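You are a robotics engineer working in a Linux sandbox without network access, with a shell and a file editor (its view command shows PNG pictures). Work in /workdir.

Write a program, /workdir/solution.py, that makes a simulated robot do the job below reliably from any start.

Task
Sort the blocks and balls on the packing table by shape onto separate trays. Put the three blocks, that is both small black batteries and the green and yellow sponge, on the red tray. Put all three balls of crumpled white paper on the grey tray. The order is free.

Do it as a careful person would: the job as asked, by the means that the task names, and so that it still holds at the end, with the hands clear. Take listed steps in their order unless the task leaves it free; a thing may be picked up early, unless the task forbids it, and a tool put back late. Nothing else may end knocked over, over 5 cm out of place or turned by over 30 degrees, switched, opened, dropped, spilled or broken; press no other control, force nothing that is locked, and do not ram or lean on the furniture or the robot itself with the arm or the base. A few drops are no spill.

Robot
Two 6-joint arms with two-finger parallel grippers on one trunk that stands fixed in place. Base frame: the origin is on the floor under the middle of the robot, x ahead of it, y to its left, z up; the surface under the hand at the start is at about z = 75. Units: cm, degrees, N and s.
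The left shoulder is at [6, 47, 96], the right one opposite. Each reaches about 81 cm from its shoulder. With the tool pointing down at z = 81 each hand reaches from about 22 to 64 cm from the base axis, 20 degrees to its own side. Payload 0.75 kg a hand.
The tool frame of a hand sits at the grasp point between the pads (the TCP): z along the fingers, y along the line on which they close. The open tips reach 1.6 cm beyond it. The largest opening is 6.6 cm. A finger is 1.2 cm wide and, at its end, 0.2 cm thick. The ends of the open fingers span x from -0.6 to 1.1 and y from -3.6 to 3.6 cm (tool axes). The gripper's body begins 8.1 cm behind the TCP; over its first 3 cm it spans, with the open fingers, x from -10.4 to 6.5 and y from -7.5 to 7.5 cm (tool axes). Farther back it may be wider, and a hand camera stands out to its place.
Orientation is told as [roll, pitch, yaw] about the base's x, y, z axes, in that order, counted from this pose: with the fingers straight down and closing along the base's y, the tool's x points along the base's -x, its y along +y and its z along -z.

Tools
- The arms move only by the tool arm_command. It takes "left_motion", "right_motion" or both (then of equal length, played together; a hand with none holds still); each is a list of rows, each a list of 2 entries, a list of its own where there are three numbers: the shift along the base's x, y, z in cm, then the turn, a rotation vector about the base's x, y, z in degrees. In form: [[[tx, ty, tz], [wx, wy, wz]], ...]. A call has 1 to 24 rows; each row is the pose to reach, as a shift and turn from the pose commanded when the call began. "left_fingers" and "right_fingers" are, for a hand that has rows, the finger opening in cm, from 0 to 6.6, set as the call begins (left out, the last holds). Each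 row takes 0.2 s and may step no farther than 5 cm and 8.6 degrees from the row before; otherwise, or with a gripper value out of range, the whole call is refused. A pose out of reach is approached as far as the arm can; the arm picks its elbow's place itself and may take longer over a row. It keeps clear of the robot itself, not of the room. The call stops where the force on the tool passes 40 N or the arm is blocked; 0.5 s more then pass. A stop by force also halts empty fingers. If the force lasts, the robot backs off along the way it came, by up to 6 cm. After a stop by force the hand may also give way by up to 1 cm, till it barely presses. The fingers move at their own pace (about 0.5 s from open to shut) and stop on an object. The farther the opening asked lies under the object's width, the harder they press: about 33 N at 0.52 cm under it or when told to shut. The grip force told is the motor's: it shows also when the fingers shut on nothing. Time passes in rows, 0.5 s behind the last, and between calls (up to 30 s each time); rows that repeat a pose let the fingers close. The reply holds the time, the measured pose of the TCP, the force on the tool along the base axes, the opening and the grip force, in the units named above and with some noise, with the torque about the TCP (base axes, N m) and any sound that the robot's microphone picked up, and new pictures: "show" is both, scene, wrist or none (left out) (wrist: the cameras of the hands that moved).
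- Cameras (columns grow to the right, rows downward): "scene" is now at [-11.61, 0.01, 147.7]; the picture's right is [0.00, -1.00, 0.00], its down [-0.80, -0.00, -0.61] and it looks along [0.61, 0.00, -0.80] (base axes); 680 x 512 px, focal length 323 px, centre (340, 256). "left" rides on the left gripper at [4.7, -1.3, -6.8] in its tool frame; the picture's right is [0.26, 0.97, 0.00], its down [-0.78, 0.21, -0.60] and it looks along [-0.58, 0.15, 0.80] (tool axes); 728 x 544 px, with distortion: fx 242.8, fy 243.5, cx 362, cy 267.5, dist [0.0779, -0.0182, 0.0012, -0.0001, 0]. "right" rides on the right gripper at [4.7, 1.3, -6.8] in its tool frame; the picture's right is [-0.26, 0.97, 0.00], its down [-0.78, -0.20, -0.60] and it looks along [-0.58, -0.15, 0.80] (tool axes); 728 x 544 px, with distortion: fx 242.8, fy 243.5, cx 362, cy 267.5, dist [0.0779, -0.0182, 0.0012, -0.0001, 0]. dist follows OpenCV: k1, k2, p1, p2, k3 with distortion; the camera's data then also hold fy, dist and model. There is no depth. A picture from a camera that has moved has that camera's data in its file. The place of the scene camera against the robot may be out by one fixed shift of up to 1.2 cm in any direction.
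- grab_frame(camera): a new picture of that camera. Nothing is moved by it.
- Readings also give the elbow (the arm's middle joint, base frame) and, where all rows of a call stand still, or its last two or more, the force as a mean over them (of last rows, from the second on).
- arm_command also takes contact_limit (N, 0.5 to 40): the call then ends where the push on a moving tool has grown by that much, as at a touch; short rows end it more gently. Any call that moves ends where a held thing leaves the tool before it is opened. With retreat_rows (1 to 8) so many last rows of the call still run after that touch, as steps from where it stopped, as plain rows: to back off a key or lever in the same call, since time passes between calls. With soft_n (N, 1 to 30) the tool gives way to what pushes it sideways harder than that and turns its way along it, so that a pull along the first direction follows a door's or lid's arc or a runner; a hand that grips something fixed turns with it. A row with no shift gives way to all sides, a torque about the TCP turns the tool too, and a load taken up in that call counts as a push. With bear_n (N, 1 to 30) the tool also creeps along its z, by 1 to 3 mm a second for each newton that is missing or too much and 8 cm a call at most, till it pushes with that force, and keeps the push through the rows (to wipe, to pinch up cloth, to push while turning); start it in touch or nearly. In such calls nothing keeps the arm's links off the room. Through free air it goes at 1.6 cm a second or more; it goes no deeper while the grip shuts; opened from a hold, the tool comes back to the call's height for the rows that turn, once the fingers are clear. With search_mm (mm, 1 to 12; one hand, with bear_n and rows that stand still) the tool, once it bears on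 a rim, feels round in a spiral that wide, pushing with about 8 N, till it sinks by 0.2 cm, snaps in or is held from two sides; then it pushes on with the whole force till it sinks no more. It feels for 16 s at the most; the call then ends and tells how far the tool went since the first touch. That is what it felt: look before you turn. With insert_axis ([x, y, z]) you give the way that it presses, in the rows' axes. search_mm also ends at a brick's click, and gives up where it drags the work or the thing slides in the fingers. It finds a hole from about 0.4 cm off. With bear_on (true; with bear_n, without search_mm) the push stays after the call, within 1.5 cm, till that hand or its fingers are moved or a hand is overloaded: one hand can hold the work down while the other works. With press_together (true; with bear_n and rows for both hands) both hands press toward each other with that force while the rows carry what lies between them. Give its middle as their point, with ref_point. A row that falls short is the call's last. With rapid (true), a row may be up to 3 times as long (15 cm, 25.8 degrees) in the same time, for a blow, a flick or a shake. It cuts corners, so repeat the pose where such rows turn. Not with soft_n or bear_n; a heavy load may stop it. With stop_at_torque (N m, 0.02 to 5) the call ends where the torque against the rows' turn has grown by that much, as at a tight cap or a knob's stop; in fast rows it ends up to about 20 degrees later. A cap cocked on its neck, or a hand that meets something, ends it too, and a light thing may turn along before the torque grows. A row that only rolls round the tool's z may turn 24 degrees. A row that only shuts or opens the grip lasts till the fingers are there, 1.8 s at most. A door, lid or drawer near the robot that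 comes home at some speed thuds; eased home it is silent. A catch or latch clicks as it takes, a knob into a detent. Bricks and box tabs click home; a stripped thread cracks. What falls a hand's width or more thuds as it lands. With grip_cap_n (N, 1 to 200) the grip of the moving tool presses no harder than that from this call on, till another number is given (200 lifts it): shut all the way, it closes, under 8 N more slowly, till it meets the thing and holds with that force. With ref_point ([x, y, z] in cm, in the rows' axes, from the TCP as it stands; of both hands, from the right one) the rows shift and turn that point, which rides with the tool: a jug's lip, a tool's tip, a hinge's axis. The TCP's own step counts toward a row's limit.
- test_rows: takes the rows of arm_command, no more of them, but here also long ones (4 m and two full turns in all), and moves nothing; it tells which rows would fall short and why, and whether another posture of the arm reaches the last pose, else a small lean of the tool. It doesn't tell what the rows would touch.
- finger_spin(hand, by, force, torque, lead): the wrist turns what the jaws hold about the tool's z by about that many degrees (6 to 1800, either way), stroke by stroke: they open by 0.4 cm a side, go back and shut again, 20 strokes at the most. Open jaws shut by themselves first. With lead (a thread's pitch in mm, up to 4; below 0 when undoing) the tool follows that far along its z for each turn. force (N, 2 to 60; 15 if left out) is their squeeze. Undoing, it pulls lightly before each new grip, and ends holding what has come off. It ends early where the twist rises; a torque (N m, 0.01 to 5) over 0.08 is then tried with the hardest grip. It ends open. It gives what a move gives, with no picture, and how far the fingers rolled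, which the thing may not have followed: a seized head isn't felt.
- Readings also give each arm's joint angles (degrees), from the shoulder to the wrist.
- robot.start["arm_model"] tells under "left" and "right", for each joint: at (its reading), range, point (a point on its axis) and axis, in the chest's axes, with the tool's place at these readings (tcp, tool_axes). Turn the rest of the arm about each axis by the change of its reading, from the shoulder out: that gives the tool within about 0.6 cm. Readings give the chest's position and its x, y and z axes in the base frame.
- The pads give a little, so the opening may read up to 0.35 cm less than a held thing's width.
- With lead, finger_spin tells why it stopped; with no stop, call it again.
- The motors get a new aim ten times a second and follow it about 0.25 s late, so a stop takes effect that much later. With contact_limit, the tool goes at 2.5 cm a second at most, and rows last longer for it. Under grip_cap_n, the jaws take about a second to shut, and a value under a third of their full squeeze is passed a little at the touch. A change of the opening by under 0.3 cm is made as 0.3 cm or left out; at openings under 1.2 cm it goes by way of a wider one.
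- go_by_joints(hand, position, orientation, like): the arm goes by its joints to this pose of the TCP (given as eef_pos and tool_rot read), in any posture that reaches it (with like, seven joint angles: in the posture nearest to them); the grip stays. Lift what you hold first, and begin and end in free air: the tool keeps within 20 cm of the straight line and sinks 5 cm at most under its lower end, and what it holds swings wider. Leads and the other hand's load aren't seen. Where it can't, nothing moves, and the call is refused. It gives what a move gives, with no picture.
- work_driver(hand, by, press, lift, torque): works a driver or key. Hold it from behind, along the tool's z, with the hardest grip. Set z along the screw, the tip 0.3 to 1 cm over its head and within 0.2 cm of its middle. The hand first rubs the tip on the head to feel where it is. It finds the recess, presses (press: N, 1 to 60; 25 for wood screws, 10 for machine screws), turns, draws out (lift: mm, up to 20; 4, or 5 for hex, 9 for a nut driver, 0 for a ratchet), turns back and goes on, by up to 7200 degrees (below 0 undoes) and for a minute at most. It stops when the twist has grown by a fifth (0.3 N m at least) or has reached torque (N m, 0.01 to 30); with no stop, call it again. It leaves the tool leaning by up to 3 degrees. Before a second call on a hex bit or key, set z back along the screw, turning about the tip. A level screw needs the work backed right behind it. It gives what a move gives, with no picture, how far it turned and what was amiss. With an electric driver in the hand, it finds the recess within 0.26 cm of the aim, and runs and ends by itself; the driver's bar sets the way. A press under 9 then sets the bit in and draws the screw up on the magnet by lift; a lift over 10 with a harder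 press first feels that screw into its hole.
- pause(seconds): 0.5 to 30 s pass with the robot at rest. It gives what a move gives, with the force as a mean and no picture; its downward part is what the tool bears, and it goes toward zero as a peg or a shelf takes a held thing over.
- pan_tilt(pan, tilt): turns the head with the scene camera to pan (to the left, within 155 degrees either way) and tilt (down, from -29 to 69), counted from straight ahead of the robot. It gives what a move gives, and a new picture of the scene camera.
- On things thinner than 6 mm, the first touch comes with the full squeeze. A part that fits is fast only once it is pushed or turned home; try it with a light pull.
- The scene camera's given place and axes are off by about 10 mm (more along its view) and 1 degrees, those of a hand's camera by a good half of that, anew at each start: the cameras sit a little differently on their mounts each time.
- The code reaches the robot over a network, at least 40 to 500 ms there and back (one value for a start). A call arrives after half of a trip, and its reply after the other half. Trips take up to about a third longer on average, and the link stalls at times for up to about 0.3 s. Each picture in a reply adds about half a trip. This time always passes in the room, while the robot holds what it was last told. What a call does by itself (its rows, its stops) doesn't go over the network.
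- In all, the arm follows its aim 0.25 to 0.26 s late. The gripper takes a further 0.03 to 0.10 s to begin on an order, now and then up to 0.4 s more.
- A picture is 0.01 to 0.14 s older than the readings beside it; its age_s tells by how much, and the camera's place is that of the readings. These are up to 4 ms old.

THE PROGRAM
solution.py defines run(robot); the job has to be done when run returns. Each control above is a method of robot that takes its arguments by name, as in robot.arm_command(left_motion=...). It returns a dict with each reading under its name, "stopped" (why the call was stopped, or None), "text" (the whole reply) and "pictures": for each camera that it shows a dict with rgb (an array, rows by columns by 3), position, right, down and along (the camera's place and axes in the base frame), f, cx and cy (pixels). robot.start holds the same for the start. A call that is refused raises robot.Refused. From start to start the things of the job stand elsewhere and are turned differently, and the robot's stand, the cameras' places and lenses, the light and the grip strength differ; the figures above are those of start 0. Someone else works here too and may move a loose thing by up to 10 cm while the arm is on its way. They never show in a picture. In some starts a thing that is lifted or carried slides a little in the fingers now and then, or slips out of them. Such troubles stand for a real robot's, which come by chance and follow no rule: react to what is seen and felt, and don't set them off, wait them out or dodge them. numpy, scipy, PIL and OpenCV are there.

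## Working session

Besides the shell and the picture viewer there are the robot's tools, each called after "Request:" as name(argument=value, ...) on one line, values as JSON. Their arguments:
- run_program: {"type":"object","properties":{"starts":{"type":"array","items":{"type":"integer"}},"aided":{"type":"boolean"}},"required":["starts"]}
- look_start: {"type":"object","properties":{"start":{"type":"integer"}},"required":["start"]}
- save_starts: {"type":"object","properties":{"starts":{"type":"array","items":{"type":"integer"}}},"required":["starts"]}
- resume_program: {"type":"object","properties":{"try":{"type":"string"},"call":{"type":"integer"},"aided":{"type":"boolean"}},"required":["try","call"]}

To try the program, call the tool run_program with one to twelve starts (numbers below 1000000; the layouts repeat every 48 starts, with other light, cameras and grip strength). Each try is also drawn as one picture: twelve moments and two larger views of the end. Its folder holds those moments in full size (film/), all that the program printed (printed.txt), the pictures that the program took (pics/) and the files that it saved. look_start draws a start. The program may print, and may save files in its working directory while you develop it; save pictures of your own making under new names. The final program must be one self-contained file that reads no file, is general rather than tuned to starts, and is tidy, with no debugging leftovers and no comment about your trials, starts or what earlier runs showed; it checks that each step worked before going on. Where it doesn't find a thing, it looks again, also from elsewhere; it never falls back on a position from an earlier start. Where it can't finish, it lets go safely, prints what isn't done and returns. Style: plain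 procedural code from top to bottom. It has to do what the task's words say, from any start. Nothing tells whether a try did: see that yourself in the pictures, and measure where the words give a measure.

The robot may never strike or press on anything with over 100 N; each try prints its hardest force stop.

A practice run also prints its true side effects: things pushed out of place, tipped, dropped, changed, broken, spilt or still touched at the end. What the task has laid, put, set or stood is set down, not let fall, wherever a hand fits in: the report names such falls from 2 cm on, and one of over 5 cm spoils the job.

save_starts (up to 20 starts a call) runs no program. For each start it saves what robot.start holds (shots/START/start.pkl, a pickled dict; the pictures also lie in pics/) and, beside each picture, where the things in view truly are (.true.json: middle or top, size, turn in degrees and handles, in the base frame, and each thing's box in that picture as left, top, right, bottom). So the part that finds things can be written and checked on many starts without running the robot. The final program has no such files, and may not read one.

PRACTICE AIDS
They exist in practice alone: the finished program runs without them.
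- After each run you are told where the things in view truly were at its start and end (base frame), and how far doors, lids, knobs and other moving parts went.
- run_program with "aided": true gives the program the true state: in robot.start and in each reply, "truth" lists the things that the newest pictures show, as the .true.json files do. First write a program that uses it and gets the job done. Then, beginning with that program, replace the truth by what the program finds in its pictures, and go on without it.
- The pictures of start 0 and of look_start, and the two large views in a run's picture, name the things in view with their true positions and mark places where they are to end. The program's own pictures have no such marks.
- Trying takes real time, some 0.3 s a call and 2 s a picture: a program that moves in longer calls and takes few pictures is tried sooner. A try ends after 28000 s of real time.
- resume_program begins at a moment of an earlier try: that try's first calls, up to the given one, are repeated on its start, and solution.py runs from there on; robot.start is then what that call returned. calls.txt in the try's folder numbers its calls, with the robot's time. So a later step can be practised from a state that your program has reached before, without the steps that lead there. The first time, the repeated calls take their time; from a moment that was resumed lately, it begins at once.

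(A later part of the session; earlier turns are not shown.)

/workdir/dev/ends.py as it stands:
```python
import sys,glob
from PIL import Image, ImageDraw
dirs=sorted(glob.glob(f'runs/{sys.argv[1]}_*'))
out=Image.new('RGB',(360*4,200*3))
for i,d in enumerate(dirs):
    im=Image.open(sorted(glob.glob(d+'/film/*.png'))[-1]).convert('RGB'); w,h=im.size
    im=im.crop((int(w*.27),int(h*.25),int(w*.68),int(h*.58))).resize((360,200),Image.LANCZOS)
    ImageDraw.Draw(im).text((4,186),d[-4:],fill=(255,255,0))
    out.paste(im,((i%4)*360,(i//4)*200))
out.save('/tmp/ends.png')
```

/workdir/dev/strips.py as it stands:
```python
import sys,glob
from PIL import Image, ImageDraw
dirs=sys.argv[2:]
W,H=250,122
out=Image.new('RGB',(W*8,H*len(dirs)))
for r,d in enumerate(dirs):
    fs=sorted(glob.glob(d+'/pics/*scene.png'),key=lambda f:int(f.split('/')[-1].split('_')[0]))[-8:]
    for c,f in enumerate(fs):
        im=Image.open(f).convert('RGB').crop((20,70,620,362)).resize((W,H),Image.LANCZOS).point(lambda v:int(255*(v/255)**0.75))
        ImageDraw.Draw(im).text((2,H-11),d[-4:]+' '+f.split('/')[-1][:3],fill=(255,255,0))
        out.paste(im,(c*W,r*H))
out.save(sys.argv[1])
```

View /tmp/ends.png

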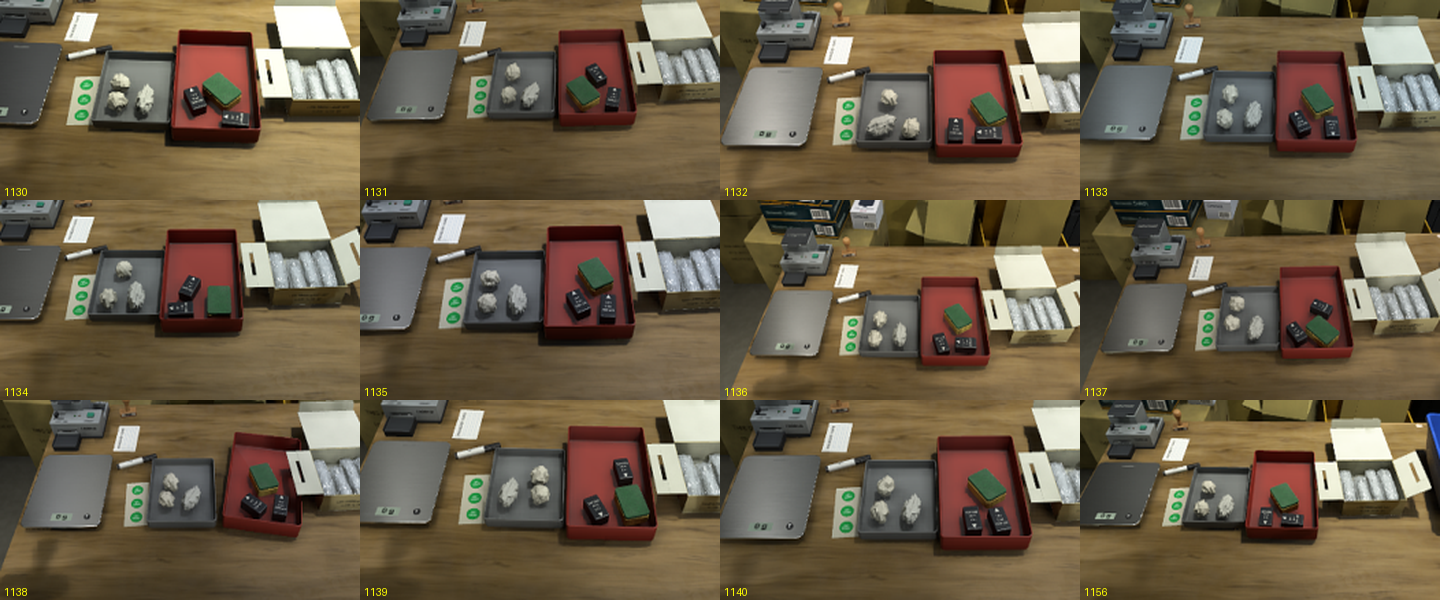

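View /tmp/a.png

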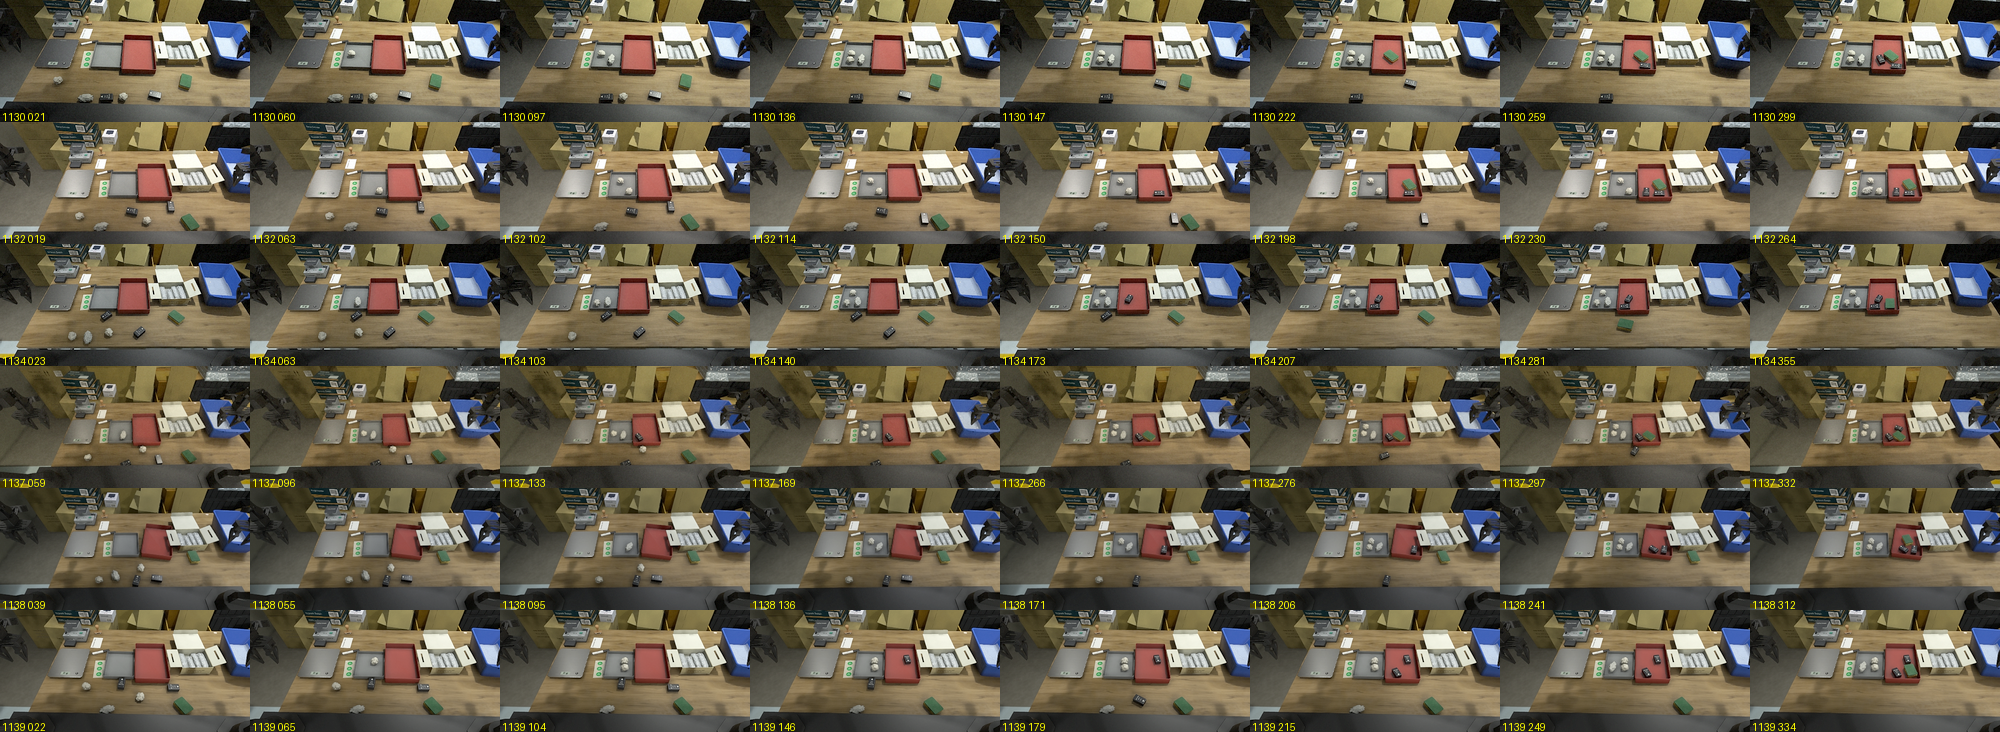

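Request:
run_program(starts=[1141,1142,1143,1144,1145,1146,1147,1148,1149,1150,1151,1152])

```text
start 1141: the program ran to its end; ended at 358 s after 249 calls; force stops 0; side effects: none; picture: runs/098_start1141/film.png
truly, at the start (base frame, cm): printer battery middle [25.7, -28.3, 76.5], turned 121.0 degrees; red tray top [53.6, -21.1, 75.3], turned 89.0 degrees; printer battery middle [38.5, 4.4, 76.5], turned -63.0 degrees; sponge middle [27.7, -43.3, 76.6]; crumpled wrapper middle [27.1, 17.5, 77.0], turned -126.0 degrees; grey tray top [58.0, 6.5, 75.4], turned -90.0 degrees; paper ball middle [27.6, 0.1, 77.2], turned -157.0 degrees; paper ball middle [40.0, 23.9, 77.2], turned -10.0 degrees; green pass sticker middle [50.0, 20.1, 75.1], turned -90.0 degrees; red tray middle [53.6, -21.1, 77.5], turned 89.0 degrees; green pass sticker middle [55.0, 20.5, 75.1], turned -80.0 degrees; sticker sheet middle [55.0, 20.5, 75.0], turned -86.0 degrees; grey tray middle [58.0, 6.5, 76.5], turned -90.0 degrees; mailer box left flap middle [60.7, -30.4, 80.8], turned to 180.1 degrees (shut 0.0, open 180.0); parcel scale tare button middle [48.8, 34.0, 76.9], slid to -0.0 (shut 0.0, open 0.2); green pass sticker middle [60.0, 20.8, 75.1], turned -70.0 degrees
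truly, at the end (base frame, cm): printer battery middle [46.2, -25.3, 76.9], turned 117.0 degrees; red tray top [53.6, -21.1, 75.3], turned 89.0 degrees; printer battery middle [59.3, -19.5, 76.9], turned -61.0 degrees; sponge middle [44.4, -18.0, 77.0]; crumpled wrapper middle [63.5, 9.1, 77.4], turned -31.0 degrees; grey tray top [58.0, 6.5, 75.4], turned -90.0 degrees; paper ball middle [52.3, 11.4, 77.7], turned -171.0 degrees; paper ball middle [52.8, 1.3, 77.3], turned -33.0 degrees; mailer box right flap middle [61.7, -57.4, 82.6], turned to 152.0 degrees (shut 0.0, open 180.0); short wrapped lamp middle [59.3, -42.3, 77.4], turned -88.0 degrees; long wrapped lamp middle [61.1, -46.5, 77.4], turned -88.0 degrees; long wrapped lamp middle [61.8, -51.2, 77.4], turned -88.0 degrees; mailer box middle [60.9, -44.2, 78.0], turned -88.0 degrees; parcel scale middle [59.5, 41.5, 75.9], turned -90.0 degrees; long wrapped lamp middle [60.6, -37.3, 77.4], turned -89.0 degrees; mailer box left flap middle [60.7, -30.4, 80.8], turned to 180.1 degrees (shut 0.0, open 180.0)
truly, parts that move: mailer box left flap turns from 0 (shut) to 180 (open) degrees: 180.1 at the start, 180.1 to 180.1 on the way, 180.1 at the end; parcel scale tare button slides from 0 (shut) to 2 (open) mm: -0 at the start, -0 to -0 on the way, -0 at the end; mailer box right flap turns from 0 (shut) to 180 (open) degrees: 152 at the start, 152 to 152 on the way, 152 at the end; mailer box lid turns from 0 (shut) to 180 (open) degrees: 180.4 at the start, 180.4 to 180.4 on the way, 180.4 at the end
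Done: the blocks are on the red tray, the balls on the grey tray.

start 1142: the program ran to its end; ended at 522 s after 316 calls; force stops 0; side effects: none; picture: runs/098_start1142/film.png
truly, at the start (base frame, cm): printer battery middle [37.6, -14.9, 76.5], turned -28.0 degrees; red tray top [70.1, -13.2, 75.3], turned -86.0 degrees; printer battery middle [28.6, 0.2, 76.5], turned 100.0 degrees; sponge middle [27.9, -31.4, 76.6]; crumpled wrapper middle [44.9, 18.5, 77.0], turned -80.0 degrees; grey tray top [63.0, 11.5, 75.4], turned -90.0 degrees; paper ball middle [42.0, 4.2, 77.2], turned 134.0 degrees; paper ball middle [34.9, 26.0, 77.2], turned -106.0 degrees; mailer box left flap middle [65.7, -25.4, 80.8], turned to 180.1 degrees (shut 0.0, open 180.0); green pass sticker middle [55.0, 25.1, 75.1], turned -90.0 degrees; long wrapped lamp middle [65.6, -32.3, 77.4], turned -89.0 degrees; red tray middle [70.1, -13.2, 77.5], turned -86.0 degrees; green pass sticker middle [60.0, 25.5, 75.1], turned -80.0 degrees; sticker sheet middle [60.0, 25.5, 75.0], turned -86.0 degrees; parcel scale tare button middle [53.7, 39.1, 76.9], slid to -0.0 (shut 0.0, open 0.2); grey tray middle [63.0, 11.5, 76.5], turned -90.0 degrees
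truly, at the end (base frame, cm): printer battery middle [59.1, -8.0, 76.9], turned -70.0 degrees; red tray top [70.1, -13.2, 75.3], turned -86.0 degrees; printer battery middle [59.3, -15.8, 76.9], turned 93.0 degrees; sponge middle [68.9, -12.5, 77.0]; crumpled wrapper middle [59.1, 8.3, 77.4], turned -5.0 degrees; grey tray top [62.9, 11.5, 75.4], turned -90.0 degrees; paper ball middle [65.0, 15.5, 77.7], turned 127.0 degrees; paper ball middle [57.2, 16.4, 77.7], turned -165.0 degrees; parcel scale tare button middle [53.7, 39.1, 76.9], slid to -0.0 (shut 0.0, open 0.2); mailer box right flap middle [66.7, -52.4, 82.6], turned to 152.0 degrees (shut 0.0, open 180.0); parcel scale middle [64.5, 46.5, 75.9], turned -90.0 degrees; long wrapped lamp middle [66.8, -46.1, 77.4], turned -88.0 degrees; short wrapped lamp middle [64.3, -37.3, 77.4], turned -88.0 degrees; long wrapped lamp middle [66.1, -41.5, 77.4], turned -88.0 degrees; mailer box middle [66.0, -39.2, 78.0], turned -88.0 degrees
truly, parts that move: mailer box left flap turns from 0 (shut) to 180 (open) degrees: 180.1 at the start, 180.1 to 180.1 on the way, 180.1 at the end; parcel scale tare button slides from 0 (shut) to 2 (open) mm: -0 at the start, -0 to -0 on the way, -0 at the end; mailer box right flap turns from 0 (shut) to 180 (open) degrees: 152 at the start, 152 to 152 on the way, 152 at the end; mailer box lid turns from 0 (shut) to 180 (open) degrees: 180.4 at the start, 180.4 to 180.4 on the way, 180.4 at the end
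Done: the blocks are on the red tray, the balls on the grey tray.

start 1143: the program ran to its end; ended at 445 s after 327 calls; force stops 0; side effects: none; picture: runs/098_start1143/film.png
truly, at the start (base frame, cm): printer battery middle [42.7, -16.2, 76.5], turned -54.0 degrees; red tray top [65.0, -10.0, 75.3], turned -90.0 degrees; printer battery middle [32.3, 10.6, 76.5], turned -57.0 degrees; sponge middle [28.1, -27.0, 76.6]; crumpled wrapper middle [40.3, 20.2, 77.0], turned 164.0 degrees; grey tray top [63.0, 11.5, 75.4], turned -90.0 degrees; paper ball middle [38.3, -5.3, 77.2], turned 140.0 degrees; paper ball middle [42.6, 31.9, 77.2], turned -16.0 degrees; green pass sticker middle [55.0, 25.1, 75.1], turned -90.0 degrees; parcel scale tare button middle [53.8, 39.0, 76.9], slid to -0.0 (shut 0.0, open 0.2); green pass sticker middle [60.0, 25.5, 75.1], turned -80.0 degrees; sticker sheet middle [60.0, 25.5, 75.0], turned -86.0 degrees; grey tray middle [63.0, 11.5, 76.5], turned -90.0 degrees; green pass sticker middle [65.0, 25.8, 75.1], turned -70.0 degrees; mailer box left flap middle [65.7, -25.4, 80.8], turned to 180.1 degrees (shut 0.0, open 180.0); red tray middle [65.0, -10.0, 77.5], turned -90.0 degrees
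truly, at the end (base frame, cm): printer battery middle [54.8, -15.0, 76.9], turned -85.0 degrees; red tray top [65.0, -10.0, 75.3], turned -90.0 degrees; printer battery middle [54.7, -8.8, 76.9], turned -71.0 degrees; sponge middle [66.3, -11.8, 77.0]; crumpled wrapper middle [66.0, 15.3, 77.4], turned 146.0 degrees; grey tray top [62.9, 11.6, 75.4], turned -90.0 degrees; paper ball middle [57.4, 9.0, 77.7], turned 169.0 degrees; paper ball middle [56.3, 16.2, 77.7], turned -39.0 degrees; mailer box right flap middle [66.7, -52.4, 82.6], turned to 152.0 degrees (shut 0.0, open 180.0); parcel scale middle [64.5, 46.5, 75.9], turned -90.0 degrees; long wrapped lamp middle [66.8, -46.2, 77.4], turned -88.0 degrees; short wrapped lamp middle [64.3, -37.3, 77.4], turned -88.0 degrees; long wrapped lamp middle [66.1, -41.5, 77.4], turned -88.0 degrees; mailer box middle [65.9, -39.2, 78.0], turned -88.0 degrees
truly, parts that move: parcel scale tare button slides from 0 (shut) to 2 (open) mm: -0 at the start, -0 to -0 on the way, -0 at the end; mailer box left flap turns from 0 (shut) to 180 (open) degrees: 180.1 at the start, 180.1 to 180.1 on the way, 180.1 at the end; mailer box right flap turns from 0 (shut) to 180 (open) degrees: 152 at the start, 152 to 152 on the way, 152 at the end; mailer box lid turns from 0 (shut) to 180 (open) degrees: 180.4 at the start, 180.4 to 180.4 on the way, 180.4 at the end
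Done: the blocks are on the red tray, the balls on the grey tray.

start 1144: the program ran to its end; ended at 485 s after 286 calls; force stops 0; side effects: none; picture: runs/098_start1144/film.png
truly, at the start (base frame, cm): printer battery middle [29.8, -22.6, 76.5], turned 165.0 degrees; red tray top [55.1, -12.5, 75.3], turned 85.0 degrees; printer battery middle [22.9, 15.1, 76.5], turned 170.0 degrees; sponge middle [26.8, -39.3, 76.6]; crumpled wrapper middle [33.0, 19.1, 77.0], turned -108.0 degrees; grey tray top [53.0, 11.5, 75.4], turned -90.0 degrees; paper ball middle [30.9, 6.6, 77.2], turned -30.0 degrees; paper ball middle [28.0, 31.0, 77.2], turned -118.0 degrees; green pass sticker middle [45.0, 25.1, 75.1], turned -90.0 degrees; green pass sticker middle [50.0, 25.5, 75.1], turned -80.0 degrees; sticker sheet middle [50.0, 25.5, 75.0], turned -86.0 degrees; grey tray middle [53.0, 11.5, 76.5], turned -90.0 degrees; green pass sticker middle [55.0, 25.8, 75.1], turned -70.0 degrees; parcel scale tare button middle [43.7, 39.1, 76.9], slid to -0.0 (shut 0.0, open 0.2); marker pen middle [66.0, 27.0, 75.9], turned -70.0 degrees; parcel scale middle [54.5, 46.5, 75.9], turned -90.0 degrees
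truly, at the end (base frame, cm): printer battery middle [45.0, -15.8, 76.9], turned -47.0 degrees; red tray top [55.1, -12.5, 75.3], turned 85.0 degrees; printer battery middle [46.4, -7.0, 76.9], turned 102.0 degrees; sponge middle [54.7, -11.5, 77.0]; crumpled wrapper middle [56.5, 15.4, 77.4], turned -30.0 degrees; grey tray top [53.0, 11.5, 75.4], turned -90.0 degrees; paper ball middle [46.6, 8.0, 77.7], turned -30.0 degrees; paper ball middle [46.8, 16.0, 77.7], turned -93.0 degrees; mailer box right flap middle [56.7, -52.4, 82.6], turned to 152.0 degrees (shut 0.0, open 180.0); long wrapped lamp middle [56.8, -46.1, 77.4], turned -88.0 degrees; long wrapped lamp middle [56.1, -41.5, 77.4], turned -88.0 degrees; short wrapped lamp middle [54.3, -37.3, 77.4], turned -88.0 degrees; parcel scale middle [54.5, 46.5, 75.9], turned -90.0 degrees; mailer box middle [56.0, -39.2, 78.0], turned -88.0 degrees; long wrapped lamp middle [55.6, -32.3, 77.4], turned -89.0 degrees; blue bin middle [60.0, -73.2, 81.5], turned -96.0 degrees
truly, parts that move: parcel scale tare button slides from 0 (shut) to 2 (open) mm: -0 at the start, -0 to -0 on the way, -0 at the end; mailer box left flap turns from 0 (shut) to 180 (open) degrees: 180.1 at the start, 180.1 to 180.1 on the way, 180.1 at the end; mailer box right flap turns from 0 (shut) to 180 (open) degrees: 152 at the start, 152 to 152 on the way, 152 at the end; mailer box lid turns from 0 (shut) to 180 (open) degrees: 180.4 at the start, 180.4 to 180.4 on the way, 180.4 at the end
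Done: the blocks are on the red tray, the balls on the grey tray.

start 1145: the program ran to its end; ended at 429 s after 250 calls; force stops 0; side effects: none; picture: runs/098_start1145/film.png
truly, at the start (base frame, cm): printer battery middle [36.8, -12.7, 76.5], turned -137.0 degrees; red tray top [60.0, -15.0, 75.3], turned -90.0 degrees; printer battery middle [23.9, 1.6, 76.5], turned 165.0 degrees; sponge middle [36.1, -40.6, 76.6]; crumpled wrapper middle [35.2, 12.9, 77.0], turned -91.0 degrees; grey tray top [58.0, 6.5, 75.4], turned -90.0 degrees; paper ball middle [27.3, -12.2, 77.2], turned 62.0 degrees; paper ball middle [39.1, 29.5, 77.2], turned -87.0 degrees; green pass sticker middle [50.0, 20.1, 75.1], turned -90.0 degrees; green pass sticker middle [55.0, 20.5, 75.1], turned -80.0 degrees; sticker sheet middle [55.0, 20.5, 75.0], turned -86.0 degrees; parcel scale tare button middle [48.7, 34.1, 76.9], slid to -0.0 (shut 0.0, open 0.2); grey tray middle [58.0, 6.5, 76.5], turned -90.0 degrees; mailer box left flap middle [60.7, -30.4, 80.8], turned to 180.1 degrees (shut 0.0, open 180.0); green pass sticker middle [60.0, 20.8, 75.1], turned -70.0 degrees; red tray middle [60.0, -15.0, 77.5], turned -90.0 degrees
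truly, at the end (base frame, cm): printer battery middle [49.6, -10.9, 76.9], turned 90.0 degrees; red tray top [60.0, -15.0, 75.3], turned -90.0 degrees; printer battery middle [49.5, -18.5, 76.9], turned 179.0 degrees; sponge middle [59.5, -15.7, 77.0]; crumpled wrapper middle [52.9, 3.3, 77.4], turned -19.0 degrees; grey tray top [58.0, 6.5, 75.4], turned -90.0 degrees; paper ball middle [61.7, 10.0, 77.7], turned 122.0 degrees; paper ball middle [52.2, 11.9, 77.7], turned -137.0 degrees; mailer box right flap middle [61.7, -57.4, 82.6], turned to 152.0 degrees (shut 0.0, open 180.0); short wrapped lamp middle [59.3, -42.3, 77.4], turned -88.0 degrees; long wrapped lamp middle [61.1, -46.5, 77.4], turned -88.0 degrees; long wrapped lamp middle [61.8, -51.1, 77.4], turned -88.0 degrees; mailer box middle [61.0, -44.2, 78.0], turned -88.0 degrees; parcel scale middle [59.5, 41.5, 75.9], turned -90.0 degrees; long wrapped lamp middle [60.6, -37.3, 77.4], turned -89.0 degrees; mailer box left flap middle [60.7, -30.4, 80.8], turned to 180.1 degrees (shut 0.0, open 180.0)
truly, parts that move: parcel scale tare button slides from 0 (shut) to 2 (open) mm: -0 at the start, -0 to -0 on the way, -0 at the end; mailer box left flap turns from 0 (shut) to 180 (open) degrees: 180.1 at the start, 180.1 to 180.1 on the way, 180.1 at the end; mailer box right flap turns from 0 (shut) to 180 (open) degrees: 152 at the start, 152 to 152 on the way, 152 at the end; mailer box lid turns from 0 (shut) to 180 (open) degrees: 180.4 at the start, 180.4 to 180.4 on the way, 180.4 at the end
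Done: the blocks are on the red tray, the balls on the grey tray.

start 1146: the program ran to its end; ended at 376 s after 250 calls; force stops 0; side effects: none; picture: runs/098_start1146/film.png
truly, at the start (base frame, cm): printer battery middle [24.8, -21.6, 76.5], turned 155.0 degrees; red tray top [56.1, -18.3, 75.3], turned -97.0 degrees; printer battery middle [26.6, 1.4, 76.5], turned 50.0 degrees; sponge middle [29.9, -45.3, 76.6]; crumpled wrapper middle [28.2, 23.1, 77.0], turned -101.0 degrees; grey tray top [58.0, 6.5, 75.4], turned -90.0 degrees; paper ball middle [26.7, -7.1, 77.2], turned 13.0 degrees; paper ball middle [36.8, 29.2, 77.2], turned -158.0 degrees; green pass sticker middle [50.0, 20.1, 75.1], turned -90.0 degrees; green pass sticker middle [55.0, 20.5, 75.1], turned -80.0 degrees; sticker sheet middle [55.0, 20.5, 75.0], turned -86.0 degrees; grey tray middle [58.0, 6.5, 76.5], turned -90.0 degrees; red tray middle [56.1, -18.3, 77.5], turned -97.0 degrees; green pass sticker middle [60.0, 20.8, 75.1], turned -70.0 degrees; mailer box left flap middle [60.7, -30.4, 80.8], turned to 180.1 degrees (shut 0.0, open 180.0); long wrapped lamp middle [60.6, -37.3, 77.4], turned -89.0 degrees
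truly, at the end (base frame, cm): printer battery middle [46.3, -13.2, 76.9], turned 145.0 degrees; red tray top [56.1, -18.3, 75.3], turned -97.0 degrees; printer battery middle [48.3, -21.5, 76.9], turned -67.0 degrees; sponge middle [57.7, -18.5, 77.0]; crumpled wrapper middle [53.4, 3.7, 77.4], turned -24.0 degrees; grey tray top [58.0, 6.5, 75.4], turned -90.0 degrees; paper ball middle [60.6, 10.3, 77.7], turned 112.0 degrees; paper ball middle [53.1, 11.7, 77.7], turned 157.0 degrees; parcel scale tare button middle [48.8, 34.0, 76.9], slid to -0.0 (shut 0.0, open 0.2); mailer box right flap middle [61.7, -57.4, 82.6], turned to 152.0 degrees (shut 0.0, open 180.0); short wrapped lamp middle [59.3, -42.3, 77.4], turned -88.0 degrees; long wrapped lamp middle [61.1, -46.5, 77.4], turned -88.0 degrees; long wrapped lamp middle [61.8, -51.2, 77.4], turned -88.0 degrees; mailer box middle [60.9, -44.2, 78.0], turned -88.0 degrees; parcel scale middle [59.5, 41.5, 75.9], turned -90.0 degrees; long wrapped lamp middle [60.6, -37.3, 77.4], turned -89.0 degrees
truly, parts that move: mailer box left flap turns from 0 (shut) to 180 (open) degrees: 180.1 at the start, 180.1 to 180.1 on the way, 180.1 at the end; mailer box right flap turns from 0 (shut) to 180 (open) degrees: 152 at the start, 152 to 152 on the way, 152 at the end; parcel scale tare button slides from 0 (shut) to 2 (open) mm: -0 at the start, -0 to -0 on the way, -0 at the end; mailer box lid turns from 0 (shut) to 180 (open) degrees: 180.4 at the start, 180.4 to 180.4 on the way, 180.4 at the end
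Done: the blocks are on the red tray, the balls on the grey tray.

start 1147: the program ran to its end; ended at 490 s after 400 calls; force stops 0; side effects: none; picture: runs/098_start1147/film.png
truly, at the start (base frame, cm): printer battery middle [23.6, -20.9, 76.5], turned 136.0 degrees; red tray top [60.0, -10.0, 75.3], turned -90.0 degrees; printer battery middle [35.9, 5.9, 76.5], turned -78.0 degrees; sponge middle [37.7, -36.3, 76.6]; crumpled wrapper middle [29.0, 16.5, 77.0], turned -64.0 degrees; grey tray top [58.0, 11.5, 75.4], turned -90.0 degrees; paper ball middle [31.6, -5.9, 77.2], turned 98.0 degrees; paper ball middle [39.5, 27.6, 77.2], turned -17.0 degrees; mailer box left flap middle [60.7, -25.4, 80.8], turned to 180.1 degrees (shut 0.0, open 180.0); green pass sticker middle [50.0, 25.1, 75.1], turned -90.0 degrees; grey tray middle [58.0, 11.5, 76.5], turned -90.0 degrees; green pass sticker middle [55.0, 25.5, 75.1], turned -80.0 degrees; sticker sheet middle [55.0, 25.5, 75.0], turned -86.0 degrees; red tray middle [60.0, -10.0, 77.5], turned -90.0 degrees; long wrapped lamp middle [60.6, -32.3, 77.4], turned -89.0 degrees; short wrapped lamp middle [59.3, -37.3, 77.4], turned -88.0 degrees
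truly, at the end (base frame, cm): printer battery middle [49.9, -14.6, 76.9], turned 93.0 degrees; red tray top [60.0, -10.0, 75.3], turned -90.0 degrees; printer battery middle [50.7, -5.8, 76.9], turned -56.0 degrees; sponge middle [59.6, -11.2, 77.0]; crumpled wrapper middle [52.4, 8.6, 77.4], turned -3.0 degrees; grey tray top [57.3, 11.3, 75.3], turned -90.0 degrees; paper ball middle [59.5, 14.5, 77.6], turned 126.0 degrees; paper ball middle [50.9, 15.7, 77.6], turned -45.0 degrees; parcel scale tare button middle [48.8, 39.0, 76.9], slid to -0.0 (shut 0.0, open 0.2); mailer box right flap middle [61.7, -52.4, 82.6], turned to 152.0 degrees (shut 0.0, open 180.0); parcel scale middle [59.5, 46.5, 75.9], turned -90.0 degrees; long wrapped lamp middle [61.8, -46.2, 77.4], turned -88.0 degrees; long wrapped lamp middle [61.1, -41.5, 77.4], turned -88.0 degrees; short wrapped lamp middle [59.3, -37.3, 77.4], turned -88.0 degrees; mailer box middle [60.9, -39.2, 78.0], turned -88.0 degrees; long wrapped lamp middle [60.6, -32.3, 77.4], turned -89.0 degrees
truly, parts that move: mailer box left flap turns from 0 (shut) to 180 (open) degrees: 180.1 at the start, 180.1 to 180.1 on the way, 180.1 at the end; parcel scale tare button slides from 0 (shut) to 2 (open) mm: -0 at the start, -0 to -0 on the way, -0 at the end; mailer box right flap turns from 0 (shut) to 180 (open) degrees: 152 at the start, 152 to 152 on the way, 152 at the end; mailer box lid turns from 0 (shut) to 180 (open) degrees: 180.4 at the start, 180.4 to 180.4 on the way, 180.4 at the end
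Done: the blocks are on the red tray, the balls on the grey tray.

start 1148: the program ran to its end; ended at 530 s after 308 calls; force stops 0; side effects: none; picture: runs/098_start1148/film.png
truly, at the start (base frame, cm): printer battery middle [26.8, -17.8, 76.5], turned 47.0 degrees; red tray top [66.3, -12.7, 75.3], turned 91.0 degrees; printer battery middle [43.2, 0.1, 76.5], turned -149.0 degrees; sponge middle [39.6, -38.4, 76.6]; crumpled wrapper middle [28.5, 22.1, 77.0], turned 98.0 degrees; grey tray top [63.0, 11.5, 75.4], turned -90.0 degrees; paper ball middle [41.6, -9.0, 77.2], turned -40.0 degrees; paper ball middle [34.7, 33.4, 77.2], turned 25.0 degrees; mailer box left flap middle [65.7, -25.4, 80.8], turned to 180.1 degrees (shut 0.0, open 180.0); red tray middle [66.3, -12.7, 77.5], turned 91.0 degrees; long wrapped lamp middle [65.6, -32.3, 77.4], turned -89.0 degrees; green pass sticker middle [55.0, 25.1, 75.1], turned -90.0 degrees; short wrapped lamp middle [64.3, -37.3, 77.4], turned -88.0 degrees; mailer box middle [65.9, -39.2, 78.0], turned -88.0 degrees; green pass sticker middle [60.0, 25.5, 75.1], turned -80.0 degrees; sticker sheet middle [60.0, 25.5, 75.0], turned -86.0 degrees
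truly, at the end (base frame, cm): printer battery middle [56.6, -9.8, 76.9], turned -57.0 degrees; red tray top [66.3, -12.7, 75.3], turned 91.0 degrees; printer battery middle [55.9, -17.2, 76.9], turned 115.0 degrees; sponge middle [66.0, -14.6, 77.0]; crumpled wrapper middle [58.6, 7.9, 77.4], turned 162.0 degrees; grey tray top [63.0, 11.5, 75.4], turned -90.0 degrees; paper ball middle [64.8, 14.3, 77.7], turned -4.0 degrees; paper ball middle [58.7, 13.1, 77.3], turned 4.0 degrees; parcel scale tare button middle [53.8, 39.0, 76.9], slid to -0.0 (shut 0.0, open 0.2); mailer box right flap middle [66.8, -52.5, 82.6], turned to 152.0 degrees (shut 0.0, open 180.0); parcel scale middle [64.5, 46.5, 75.9], turned -90.0 degrees; long wrapped lamp middle [66.8, -46.3, 77.4], turned -87.0 degrees; short wrapped lamp middle [64.2, -37.4, 77.4], turned -87.0 degrees; long wrapped lamp middle [66.1, -41.6, 77.4], turned -87.0 degrees; mailer box middle [65.9, -39.3, 78.0], turned -87.0 degrees
truly, parts that move: mailer box left flap turns from 0 (shut) to 180 (open) degrees: 180.1 at the start, 179.4 to 180.1 on the way, 179.4 at the end; mailer box right flap turns from 0 (shut) to 180 (open) degrees: 152 at the start, 152 to 152 on the way, 152 at the end; parcel scale tare button slides from 0 (shut) to 2 (open) mm: -0 at the start, -0 to -0 on the way, -0 at the end; mailer box lid turns from 0 (shut) to 180 (open) degrees: 180.5 at the start, 180.5 to 180.5 on the way, 180.5 at the end
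Done: the blocks are on the red tray, the balls on the grey tray.

start 1149: the program ran to its end; ended at 465 s after 291 calls; force stops 0; side effects: none; picture: runs/098_start1149/film.png
truly, at the start (base frame, cm): printer battery middle [37.2, 2.6, 76.5], turned 90.0 degrees; red tray top [62.0, -9.5, 75.3], turned -86.0 degrees; printer battery middle [37.5, 14.6, 76.5], turned 47.0 degrees; sponge middle [36.7, -34.9, 76.6]; crumpled wrapper middle [23.6, 18.6, 77.0], turned 142.0 degrees; grey tray top [58.0, 16.5, 75.4], turned -90.0 degrees; paper ball middle [29.2, 2.4, 77.2], turned 171.0 degrees; paper ball middle [38.0, 28.0, 77.2], turned -30.0 degrees; green pass sticker middle [50.0, 30.1, 75.1], turned -90.0 degrees; green pass sticker middle [55.0, 30.5, 75.1], turned -80.0 degrees; sticker sheet middle [55.0, 30.5, 75.0], turned -86.0 degrees; grey tray middle [58.0, 16.5, 76.5], turned -90.0 degrees; green pass sticker middle [60.0, 30.8, 75.1], turned -70.0 degrees; mailer box left flap middle [60.7, -20.4, 80.8], turned to 180.1 degrees (shut 0.0, open 180.0)
truly, at the end (base frame, cm): printer battery middle [50.6, -5.4, 76.9], turned 94.0 degrees; red tray top [62.0, -9.5, 75.3], turned -85.0 degrees; printer battery middle [51.0, -12.4, 76.9], turned -71.0 degrees; sponge middle [60.5, -8.4, 77.0]; crumpled wrapper middle [54.5, 21.0, 77.4], turned 178.0 degrees; grey tray top [58.0, 16.5, 75.4], turned -90.0 degrees; paper ball middle [52.2, 12.9, 77.7], turned 171.0 degrees; paper ball middle [63.1, 20.4, 77.7], turned -66.0 degrees; mailer box right flap middle [61.7, -47.4, 82.6], turned to 152.0 degrees (shut 0.0, open 180.0); parcel scale middle [59.5, 51.5, 75.9], turned -90.0 degrees; long wrapped lamp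 middle [61.8, -41.2, 77.4], turned -88.0 degrees; green pass sticker middle [50.0, 30.1, 75.1], turned -90.0 degrees; long wrapped lamp middle [61.1, -36.5, 77.4], turned -88.0 degrees; short wrapped lamp middle [59.3, -32.3, 77.4], turned -88.0 degrees; blue bin middle [65.0, -68.2, 81.5], turned -96.0 degrees; mailer box middle [60.9, -34.2, 78.0], turned -88.0 degrees
truly, parts that move: mailer box left flap turns from 0 (shut) to 180 (open) degrees: 180.1 at the start, 179.2 to 180.1 on the way, 179.2 at the end; mailer box right flap turns from 0 (shut) to 180 (open) degrees: 152 at the start, 152 to 152 on the way, 152 at the end; parcel scale tare button slides from 0 (shut) to 2 (open) mm: -0 at the start, -0 to -0 on the way, -0 at the end; mailer box lid turns from 0 (shut) to 180 (open) degrees: 180.4 at the start, 180.4 to 180.4 on the way, 180.4 at the end
Done: the blocks are on the red tray, the balls on the grey tray.

start 1150: the program ran to its end; ended at 364 s after 252 calls; force stops 0; side effects: none; picture: runs/098_start1150/film.png
truly, at the start (base frame, cm): printer battery middle [40.4, -23.9, 76.5], turned -6.0 degrees; red tray top [64.7, -11.3, 75.3], turned -90.0 degrees; printer battery middle [31.3, -1.0, 76.5], turned -59.0 degrees; sponge middle [28.3, -26.0, 76.6]; crumpled wrapper middle [38.6, 12.0, 77.0], turned 173.0 degrees; grey tray top [63.0, 11.5, 75.4], turned -90.0 degrees; paper ball middle [40.1, -2.4, 77.2], turned 112.0 degrees; paper ball middle [35.1, 22.8, 77.2], turned 137.0 degrees; mailer box left flap middle [65.7, -25.4, 80.8], turned to 180.1 degrees (shut 0.0, open 180.0); green pass sticker middle [55.0, 25.1, 75.1], turned -90.0 degrees; grey tray middle [63.0, 11.5, 76.5],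 turned -90.0 degrees; red tray middle [64.7, -11.3, 77.5], turned -90.0 degrees; long wrapped lamp middle [65.6, -32.3, 77.4], turned -89.0 degrees; green pass sticker middle [60.0, 25.5, 75.1], turned -80.0 degrees; sticker sheet middle [60.0, 25.5, 75.0], turned -86.0 degrees; short wrapped lamp middle [64.3, -37.3, 77.4], turned -88.0 degrees
truly, at the end (base frame, cm): printer battery middle [53.1, -6.9, 76.9], turned -87.0 degrees; red tray top [64.6, -11.3, 75.3], turned -90.0 degrees; printer battery middle [53.0, -14.4, 76.9], turned 3.0 degrees; sponge middle [62.9, -11.3, 77.0]; crumpled wrapper middle [59.1, 16.1, 77.4], turned 158.0 degrees; grey tray top [63.0, 11.5, 75.4], turned -90.0 degrees; paper ball middle [65.8, 15.3, 77.7], turned 136.0 degrees; paper ball middle [57.3, 8.9, 77.7], turned 117.0 degrees; mailer box right flap middle [66.7, -52.4, 82.6], turned to 152.0 degrees (shut 0.0, open 180.0); parcel scale middle [64.5, 46.5, 75.9], turned -90.0 degrees; long wrapped lamp middle [66.8, -46.2, 77.4], turned -88.0 degrees; short wrapped lamp middle [64.3, -37.3, 77.4], turned -88.0 degrees; long wrapped lamp middle [66.1, -41.5, 77.4], turned -88.0 degrees; mailer box middle [65.9, -39.2, 78.0], turned -88.0 degrees
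truly, parts that move: mailer box left flap turns from 0 (shut) to 180 (open) degrees: 180.1 at the start, 180.1 to 180.1 on the way, 180.1 at the end; parcel scale tare button slides from 0 (shut) to 2 (open) mm: -0 at the start, -0 to -0 on the way, -0 at the end; mailer box right flap turns from 0 (shut) to 180 (open) degrees: 152 at the start, 152 to 152 on the way, 152 at the end; mailer box lid turns from 0 (shut) to 180 (open) degrees: 180.4 at the start, 180.4 to 180.4 on the way, 180.4 at the end
Done: the blocks are on the red tray, the balls on the grey tray.

start 1151: the program ran to its end; ended at 456 s after 323 calls; force stops 0; side effects: none; picture: runs/098_start1151/film.png
truly, at the start (base frame, cm): printer battery middle [30.7, -22.9, 76.5], turned -70.0 degrees; red tray top [65.0, -10.0, 75.3], turned -90.0 degrees; printer battery middle [29.5, 7.9, 76.5], turned 7.0 degrees; sponge middle [45.3, -29.7, 76.6]; crumpled wrapper middle [38.5, 17.2, 77.0], turned 171.0 degrees; grey tray top [63.0, 11.5, 75.4], turned -90.0 degrees; paper ball middle [43.0, 7.1, 77.2], turned -148.0 degrees; paper ball middle [35.2, 28.2, 77.2], turned -145.0 degrees; mailer box left flap middle [65.7, -25.4, 80.8], turned to 180.1 degrees (shut 0.0, open 180.0); red tray middle [65.0, -10.0, 77.5], turned -90.0 degrees; green pass sticker middle [55.0, 25.1, 75.1], turned -90.0 degrees
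truly, at the end (base frame, cm): printer battery middle [54.5, -14.8, 76.9], turned -89.0 degrees; red tray top [65.0, -10.0, 75.3], turned -90.0 degrees; printer battery middle [56.2, -6.2, 76.9], turned -61.0 degrees; sponge middle [64.0, -11.0, 77.0]; crumpled wrapper middle [66.3, 14.2, 77.4], turned 145.0 degrees; grey tray top [62.9, 11.6, 75.4], turned -90.0 degrees; paper ball middle [57.5, 7.6, 77.7], turned -151.0 degrees; paper ball middle [56.8, 15.8, 77.7], turned 176.0 degrees; mailer box right flap middle [66.7, -52.4, 82.6], turned to 152.0 degrees (shut 0.0, open 180.0); parcel scale middle [64.5, 46.5, 75.9], turned -90.0 degrees; long wrapped lamp middle [66.8, -46.2, 77.4], turned -88.0 degrees; short wrapped lamp middle [64.3, -37.3, 77.4], turned -88.0 degrees; long wrapped lamp middle [66.1, -41.5, 77.4], turned -88.0 degrees; mailer box middle [65.9, -39.2, 78.0], turned -88.0 degrees
truly, parts that move: mailer box left flap turns from 0 (shut) to 180 (open) degrees: 180.1 at the start, 180.1 to 180.1 on the way, 180.1 at the end; parcel scale tare button slides from 0 (shut) to 2 (open) mm: -0 at the start, -0 to -0 on the way, -0 at the end; mailer box right flap turns from 0 (shut) to 180 (open) degrees: 152 at the start, 152 to 152 on the way, 152 at the end; mailer box lid turns from 0 (shut) to 180 (open) degrees: 180.4 at the start, 180.4 to 180.4 on the way, 180.4 at the end
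Done: the blocks are on the red tray, the balls on the grey tray.

start 1152: the program ran to its end; ended at 357 s after 246 calls; force stops 0; side effects: none; picture: runs/098_start1152/film.png
truly, at the start (base frame, cm): printer battery middle [31.6, -13.5, 76.5], turned -71.0 degrees; red tray top [65.0, 0.0, 75.3], turned -90.0 degrees; printer battery middle [42.1, 16.1, 76.5], turned -49.0 degrees; sponge middle [33.1, -26.0, 76.6]; crumpled wrapper middle [46.6, 39.0, 77.0], turned -11.0 degrees; grey tray top [63.0, 21.5, 75.4], turned -90.0 degrees; paper ball middle [29.2, 6.1, 77.2], turned -81.0 degrees; paper ball middle [30.6, 37.8, 77.2], turned 124.0 degrees; green pass sticker middle [55.0, 35.1, 75.1], turned -90.0 degrees; green pass sticker middle [60.0, 35.5, 75.1], turned -80.0 degrees; sticker sheet middle [60.0, 35.5, 75.0], turned -86.0 degrees; grey tray middle [63.0, 21.5, 76.5], turned -90.0 degrees; green pass sticker middle [65.0, 35.8, 75.1], turned -70.0 degrees; mailer box left flap middle [65.7, -15.4, 80.8], turned to 180.1 degrees (shut 0.0, open 180.0); red tray middle [65.0, 0.0, 77.5], turned -90.0 degrees; long wrapped lamp middle [65.6, -22.3, 77.4], turned -89.0 degrees
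truly, at the end (base frame, cm): printer battery middle [54.1, -5.3, 76.9], turned -93.0 degrees; red tray top [65.0, 0.0, 75.3], turned -90.0 degrees; printer battery middle [54.2, 5.5, 76.9], turned -89.0 degrees; sponge middle [61.6, 0.0, 77.0]; crumpled wrapper middle [58.8, 18.8, 77.4], turned -13.0 degrees; grey tray top [63.0, 21.5, 75.4], turned -90.0 degrees; paper ball middle [56.9, 26.2, 77.7], turned -88.0 degrees; paper ball middle [62.8, 26.2, 77.7], turned 116.0 degrees; parcel scale tare button middle [53.7, 49.1, 76.9], slid to -0.0 (shut 0.0, open 0.2); green pass sticker middle [55.0, 35.1, 75.1], turned -90.0 degrees; mailer box right flap middle [66.7, -42.4, 82.6], turned to 152.0 degrees (shut 0.0, open 180.0); parcel scale middle [64.5, 56.5, 75.9], turned -90.0 degrees; green pass sticker middle [60.0, 35.5, 75.1], turned -80.0 degrees; sticker sheet middle [60.0, 35.5, 75.0], turned -86.0 degrees
truly, parts that move: mailer box left flap turns from 0 (shut) to 180 (open) degrees: 180.1 at the start, 180.1 to 180.1 on the way, 180.1 at the end; mailer box right flap turns from 0 (shut) to 180 (open) degrees: 152 at the start, 152 to 152 on the way, 152 at the end; parcel scale tare button slides from 0 (shut) to 2 (open) mm: -0 at the start, -0 to -0 on the way, -0 at the end
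Done: the blocks are on the red tray, the balls on the grey tray.
```

```bash
cd /workdir && cmp solution.py old14/solution.py && echo same; python3 dev/ends.py 098; for d in runs/098_*; do printf "%s:%s/%s " ${d##*start} $(ls $d/pics | grep -c scene.png) $(ls $d/pics | grep -c png); done; python3 dev/strips.py /tmp/a.png $(for d in runs/098_*; do [ $(ls $d/pics | grep -c scene.png) -gt 10 ] && echo $d; done)
```

```text
same
1141:10/37 1142:11/51 1143:11/52 1144:12/45 1145:10/39 1146:10/39 1147:11/80 1148:11/55 1149:11/41 1150:10/39 1151:11/59 1152:10/39 
```

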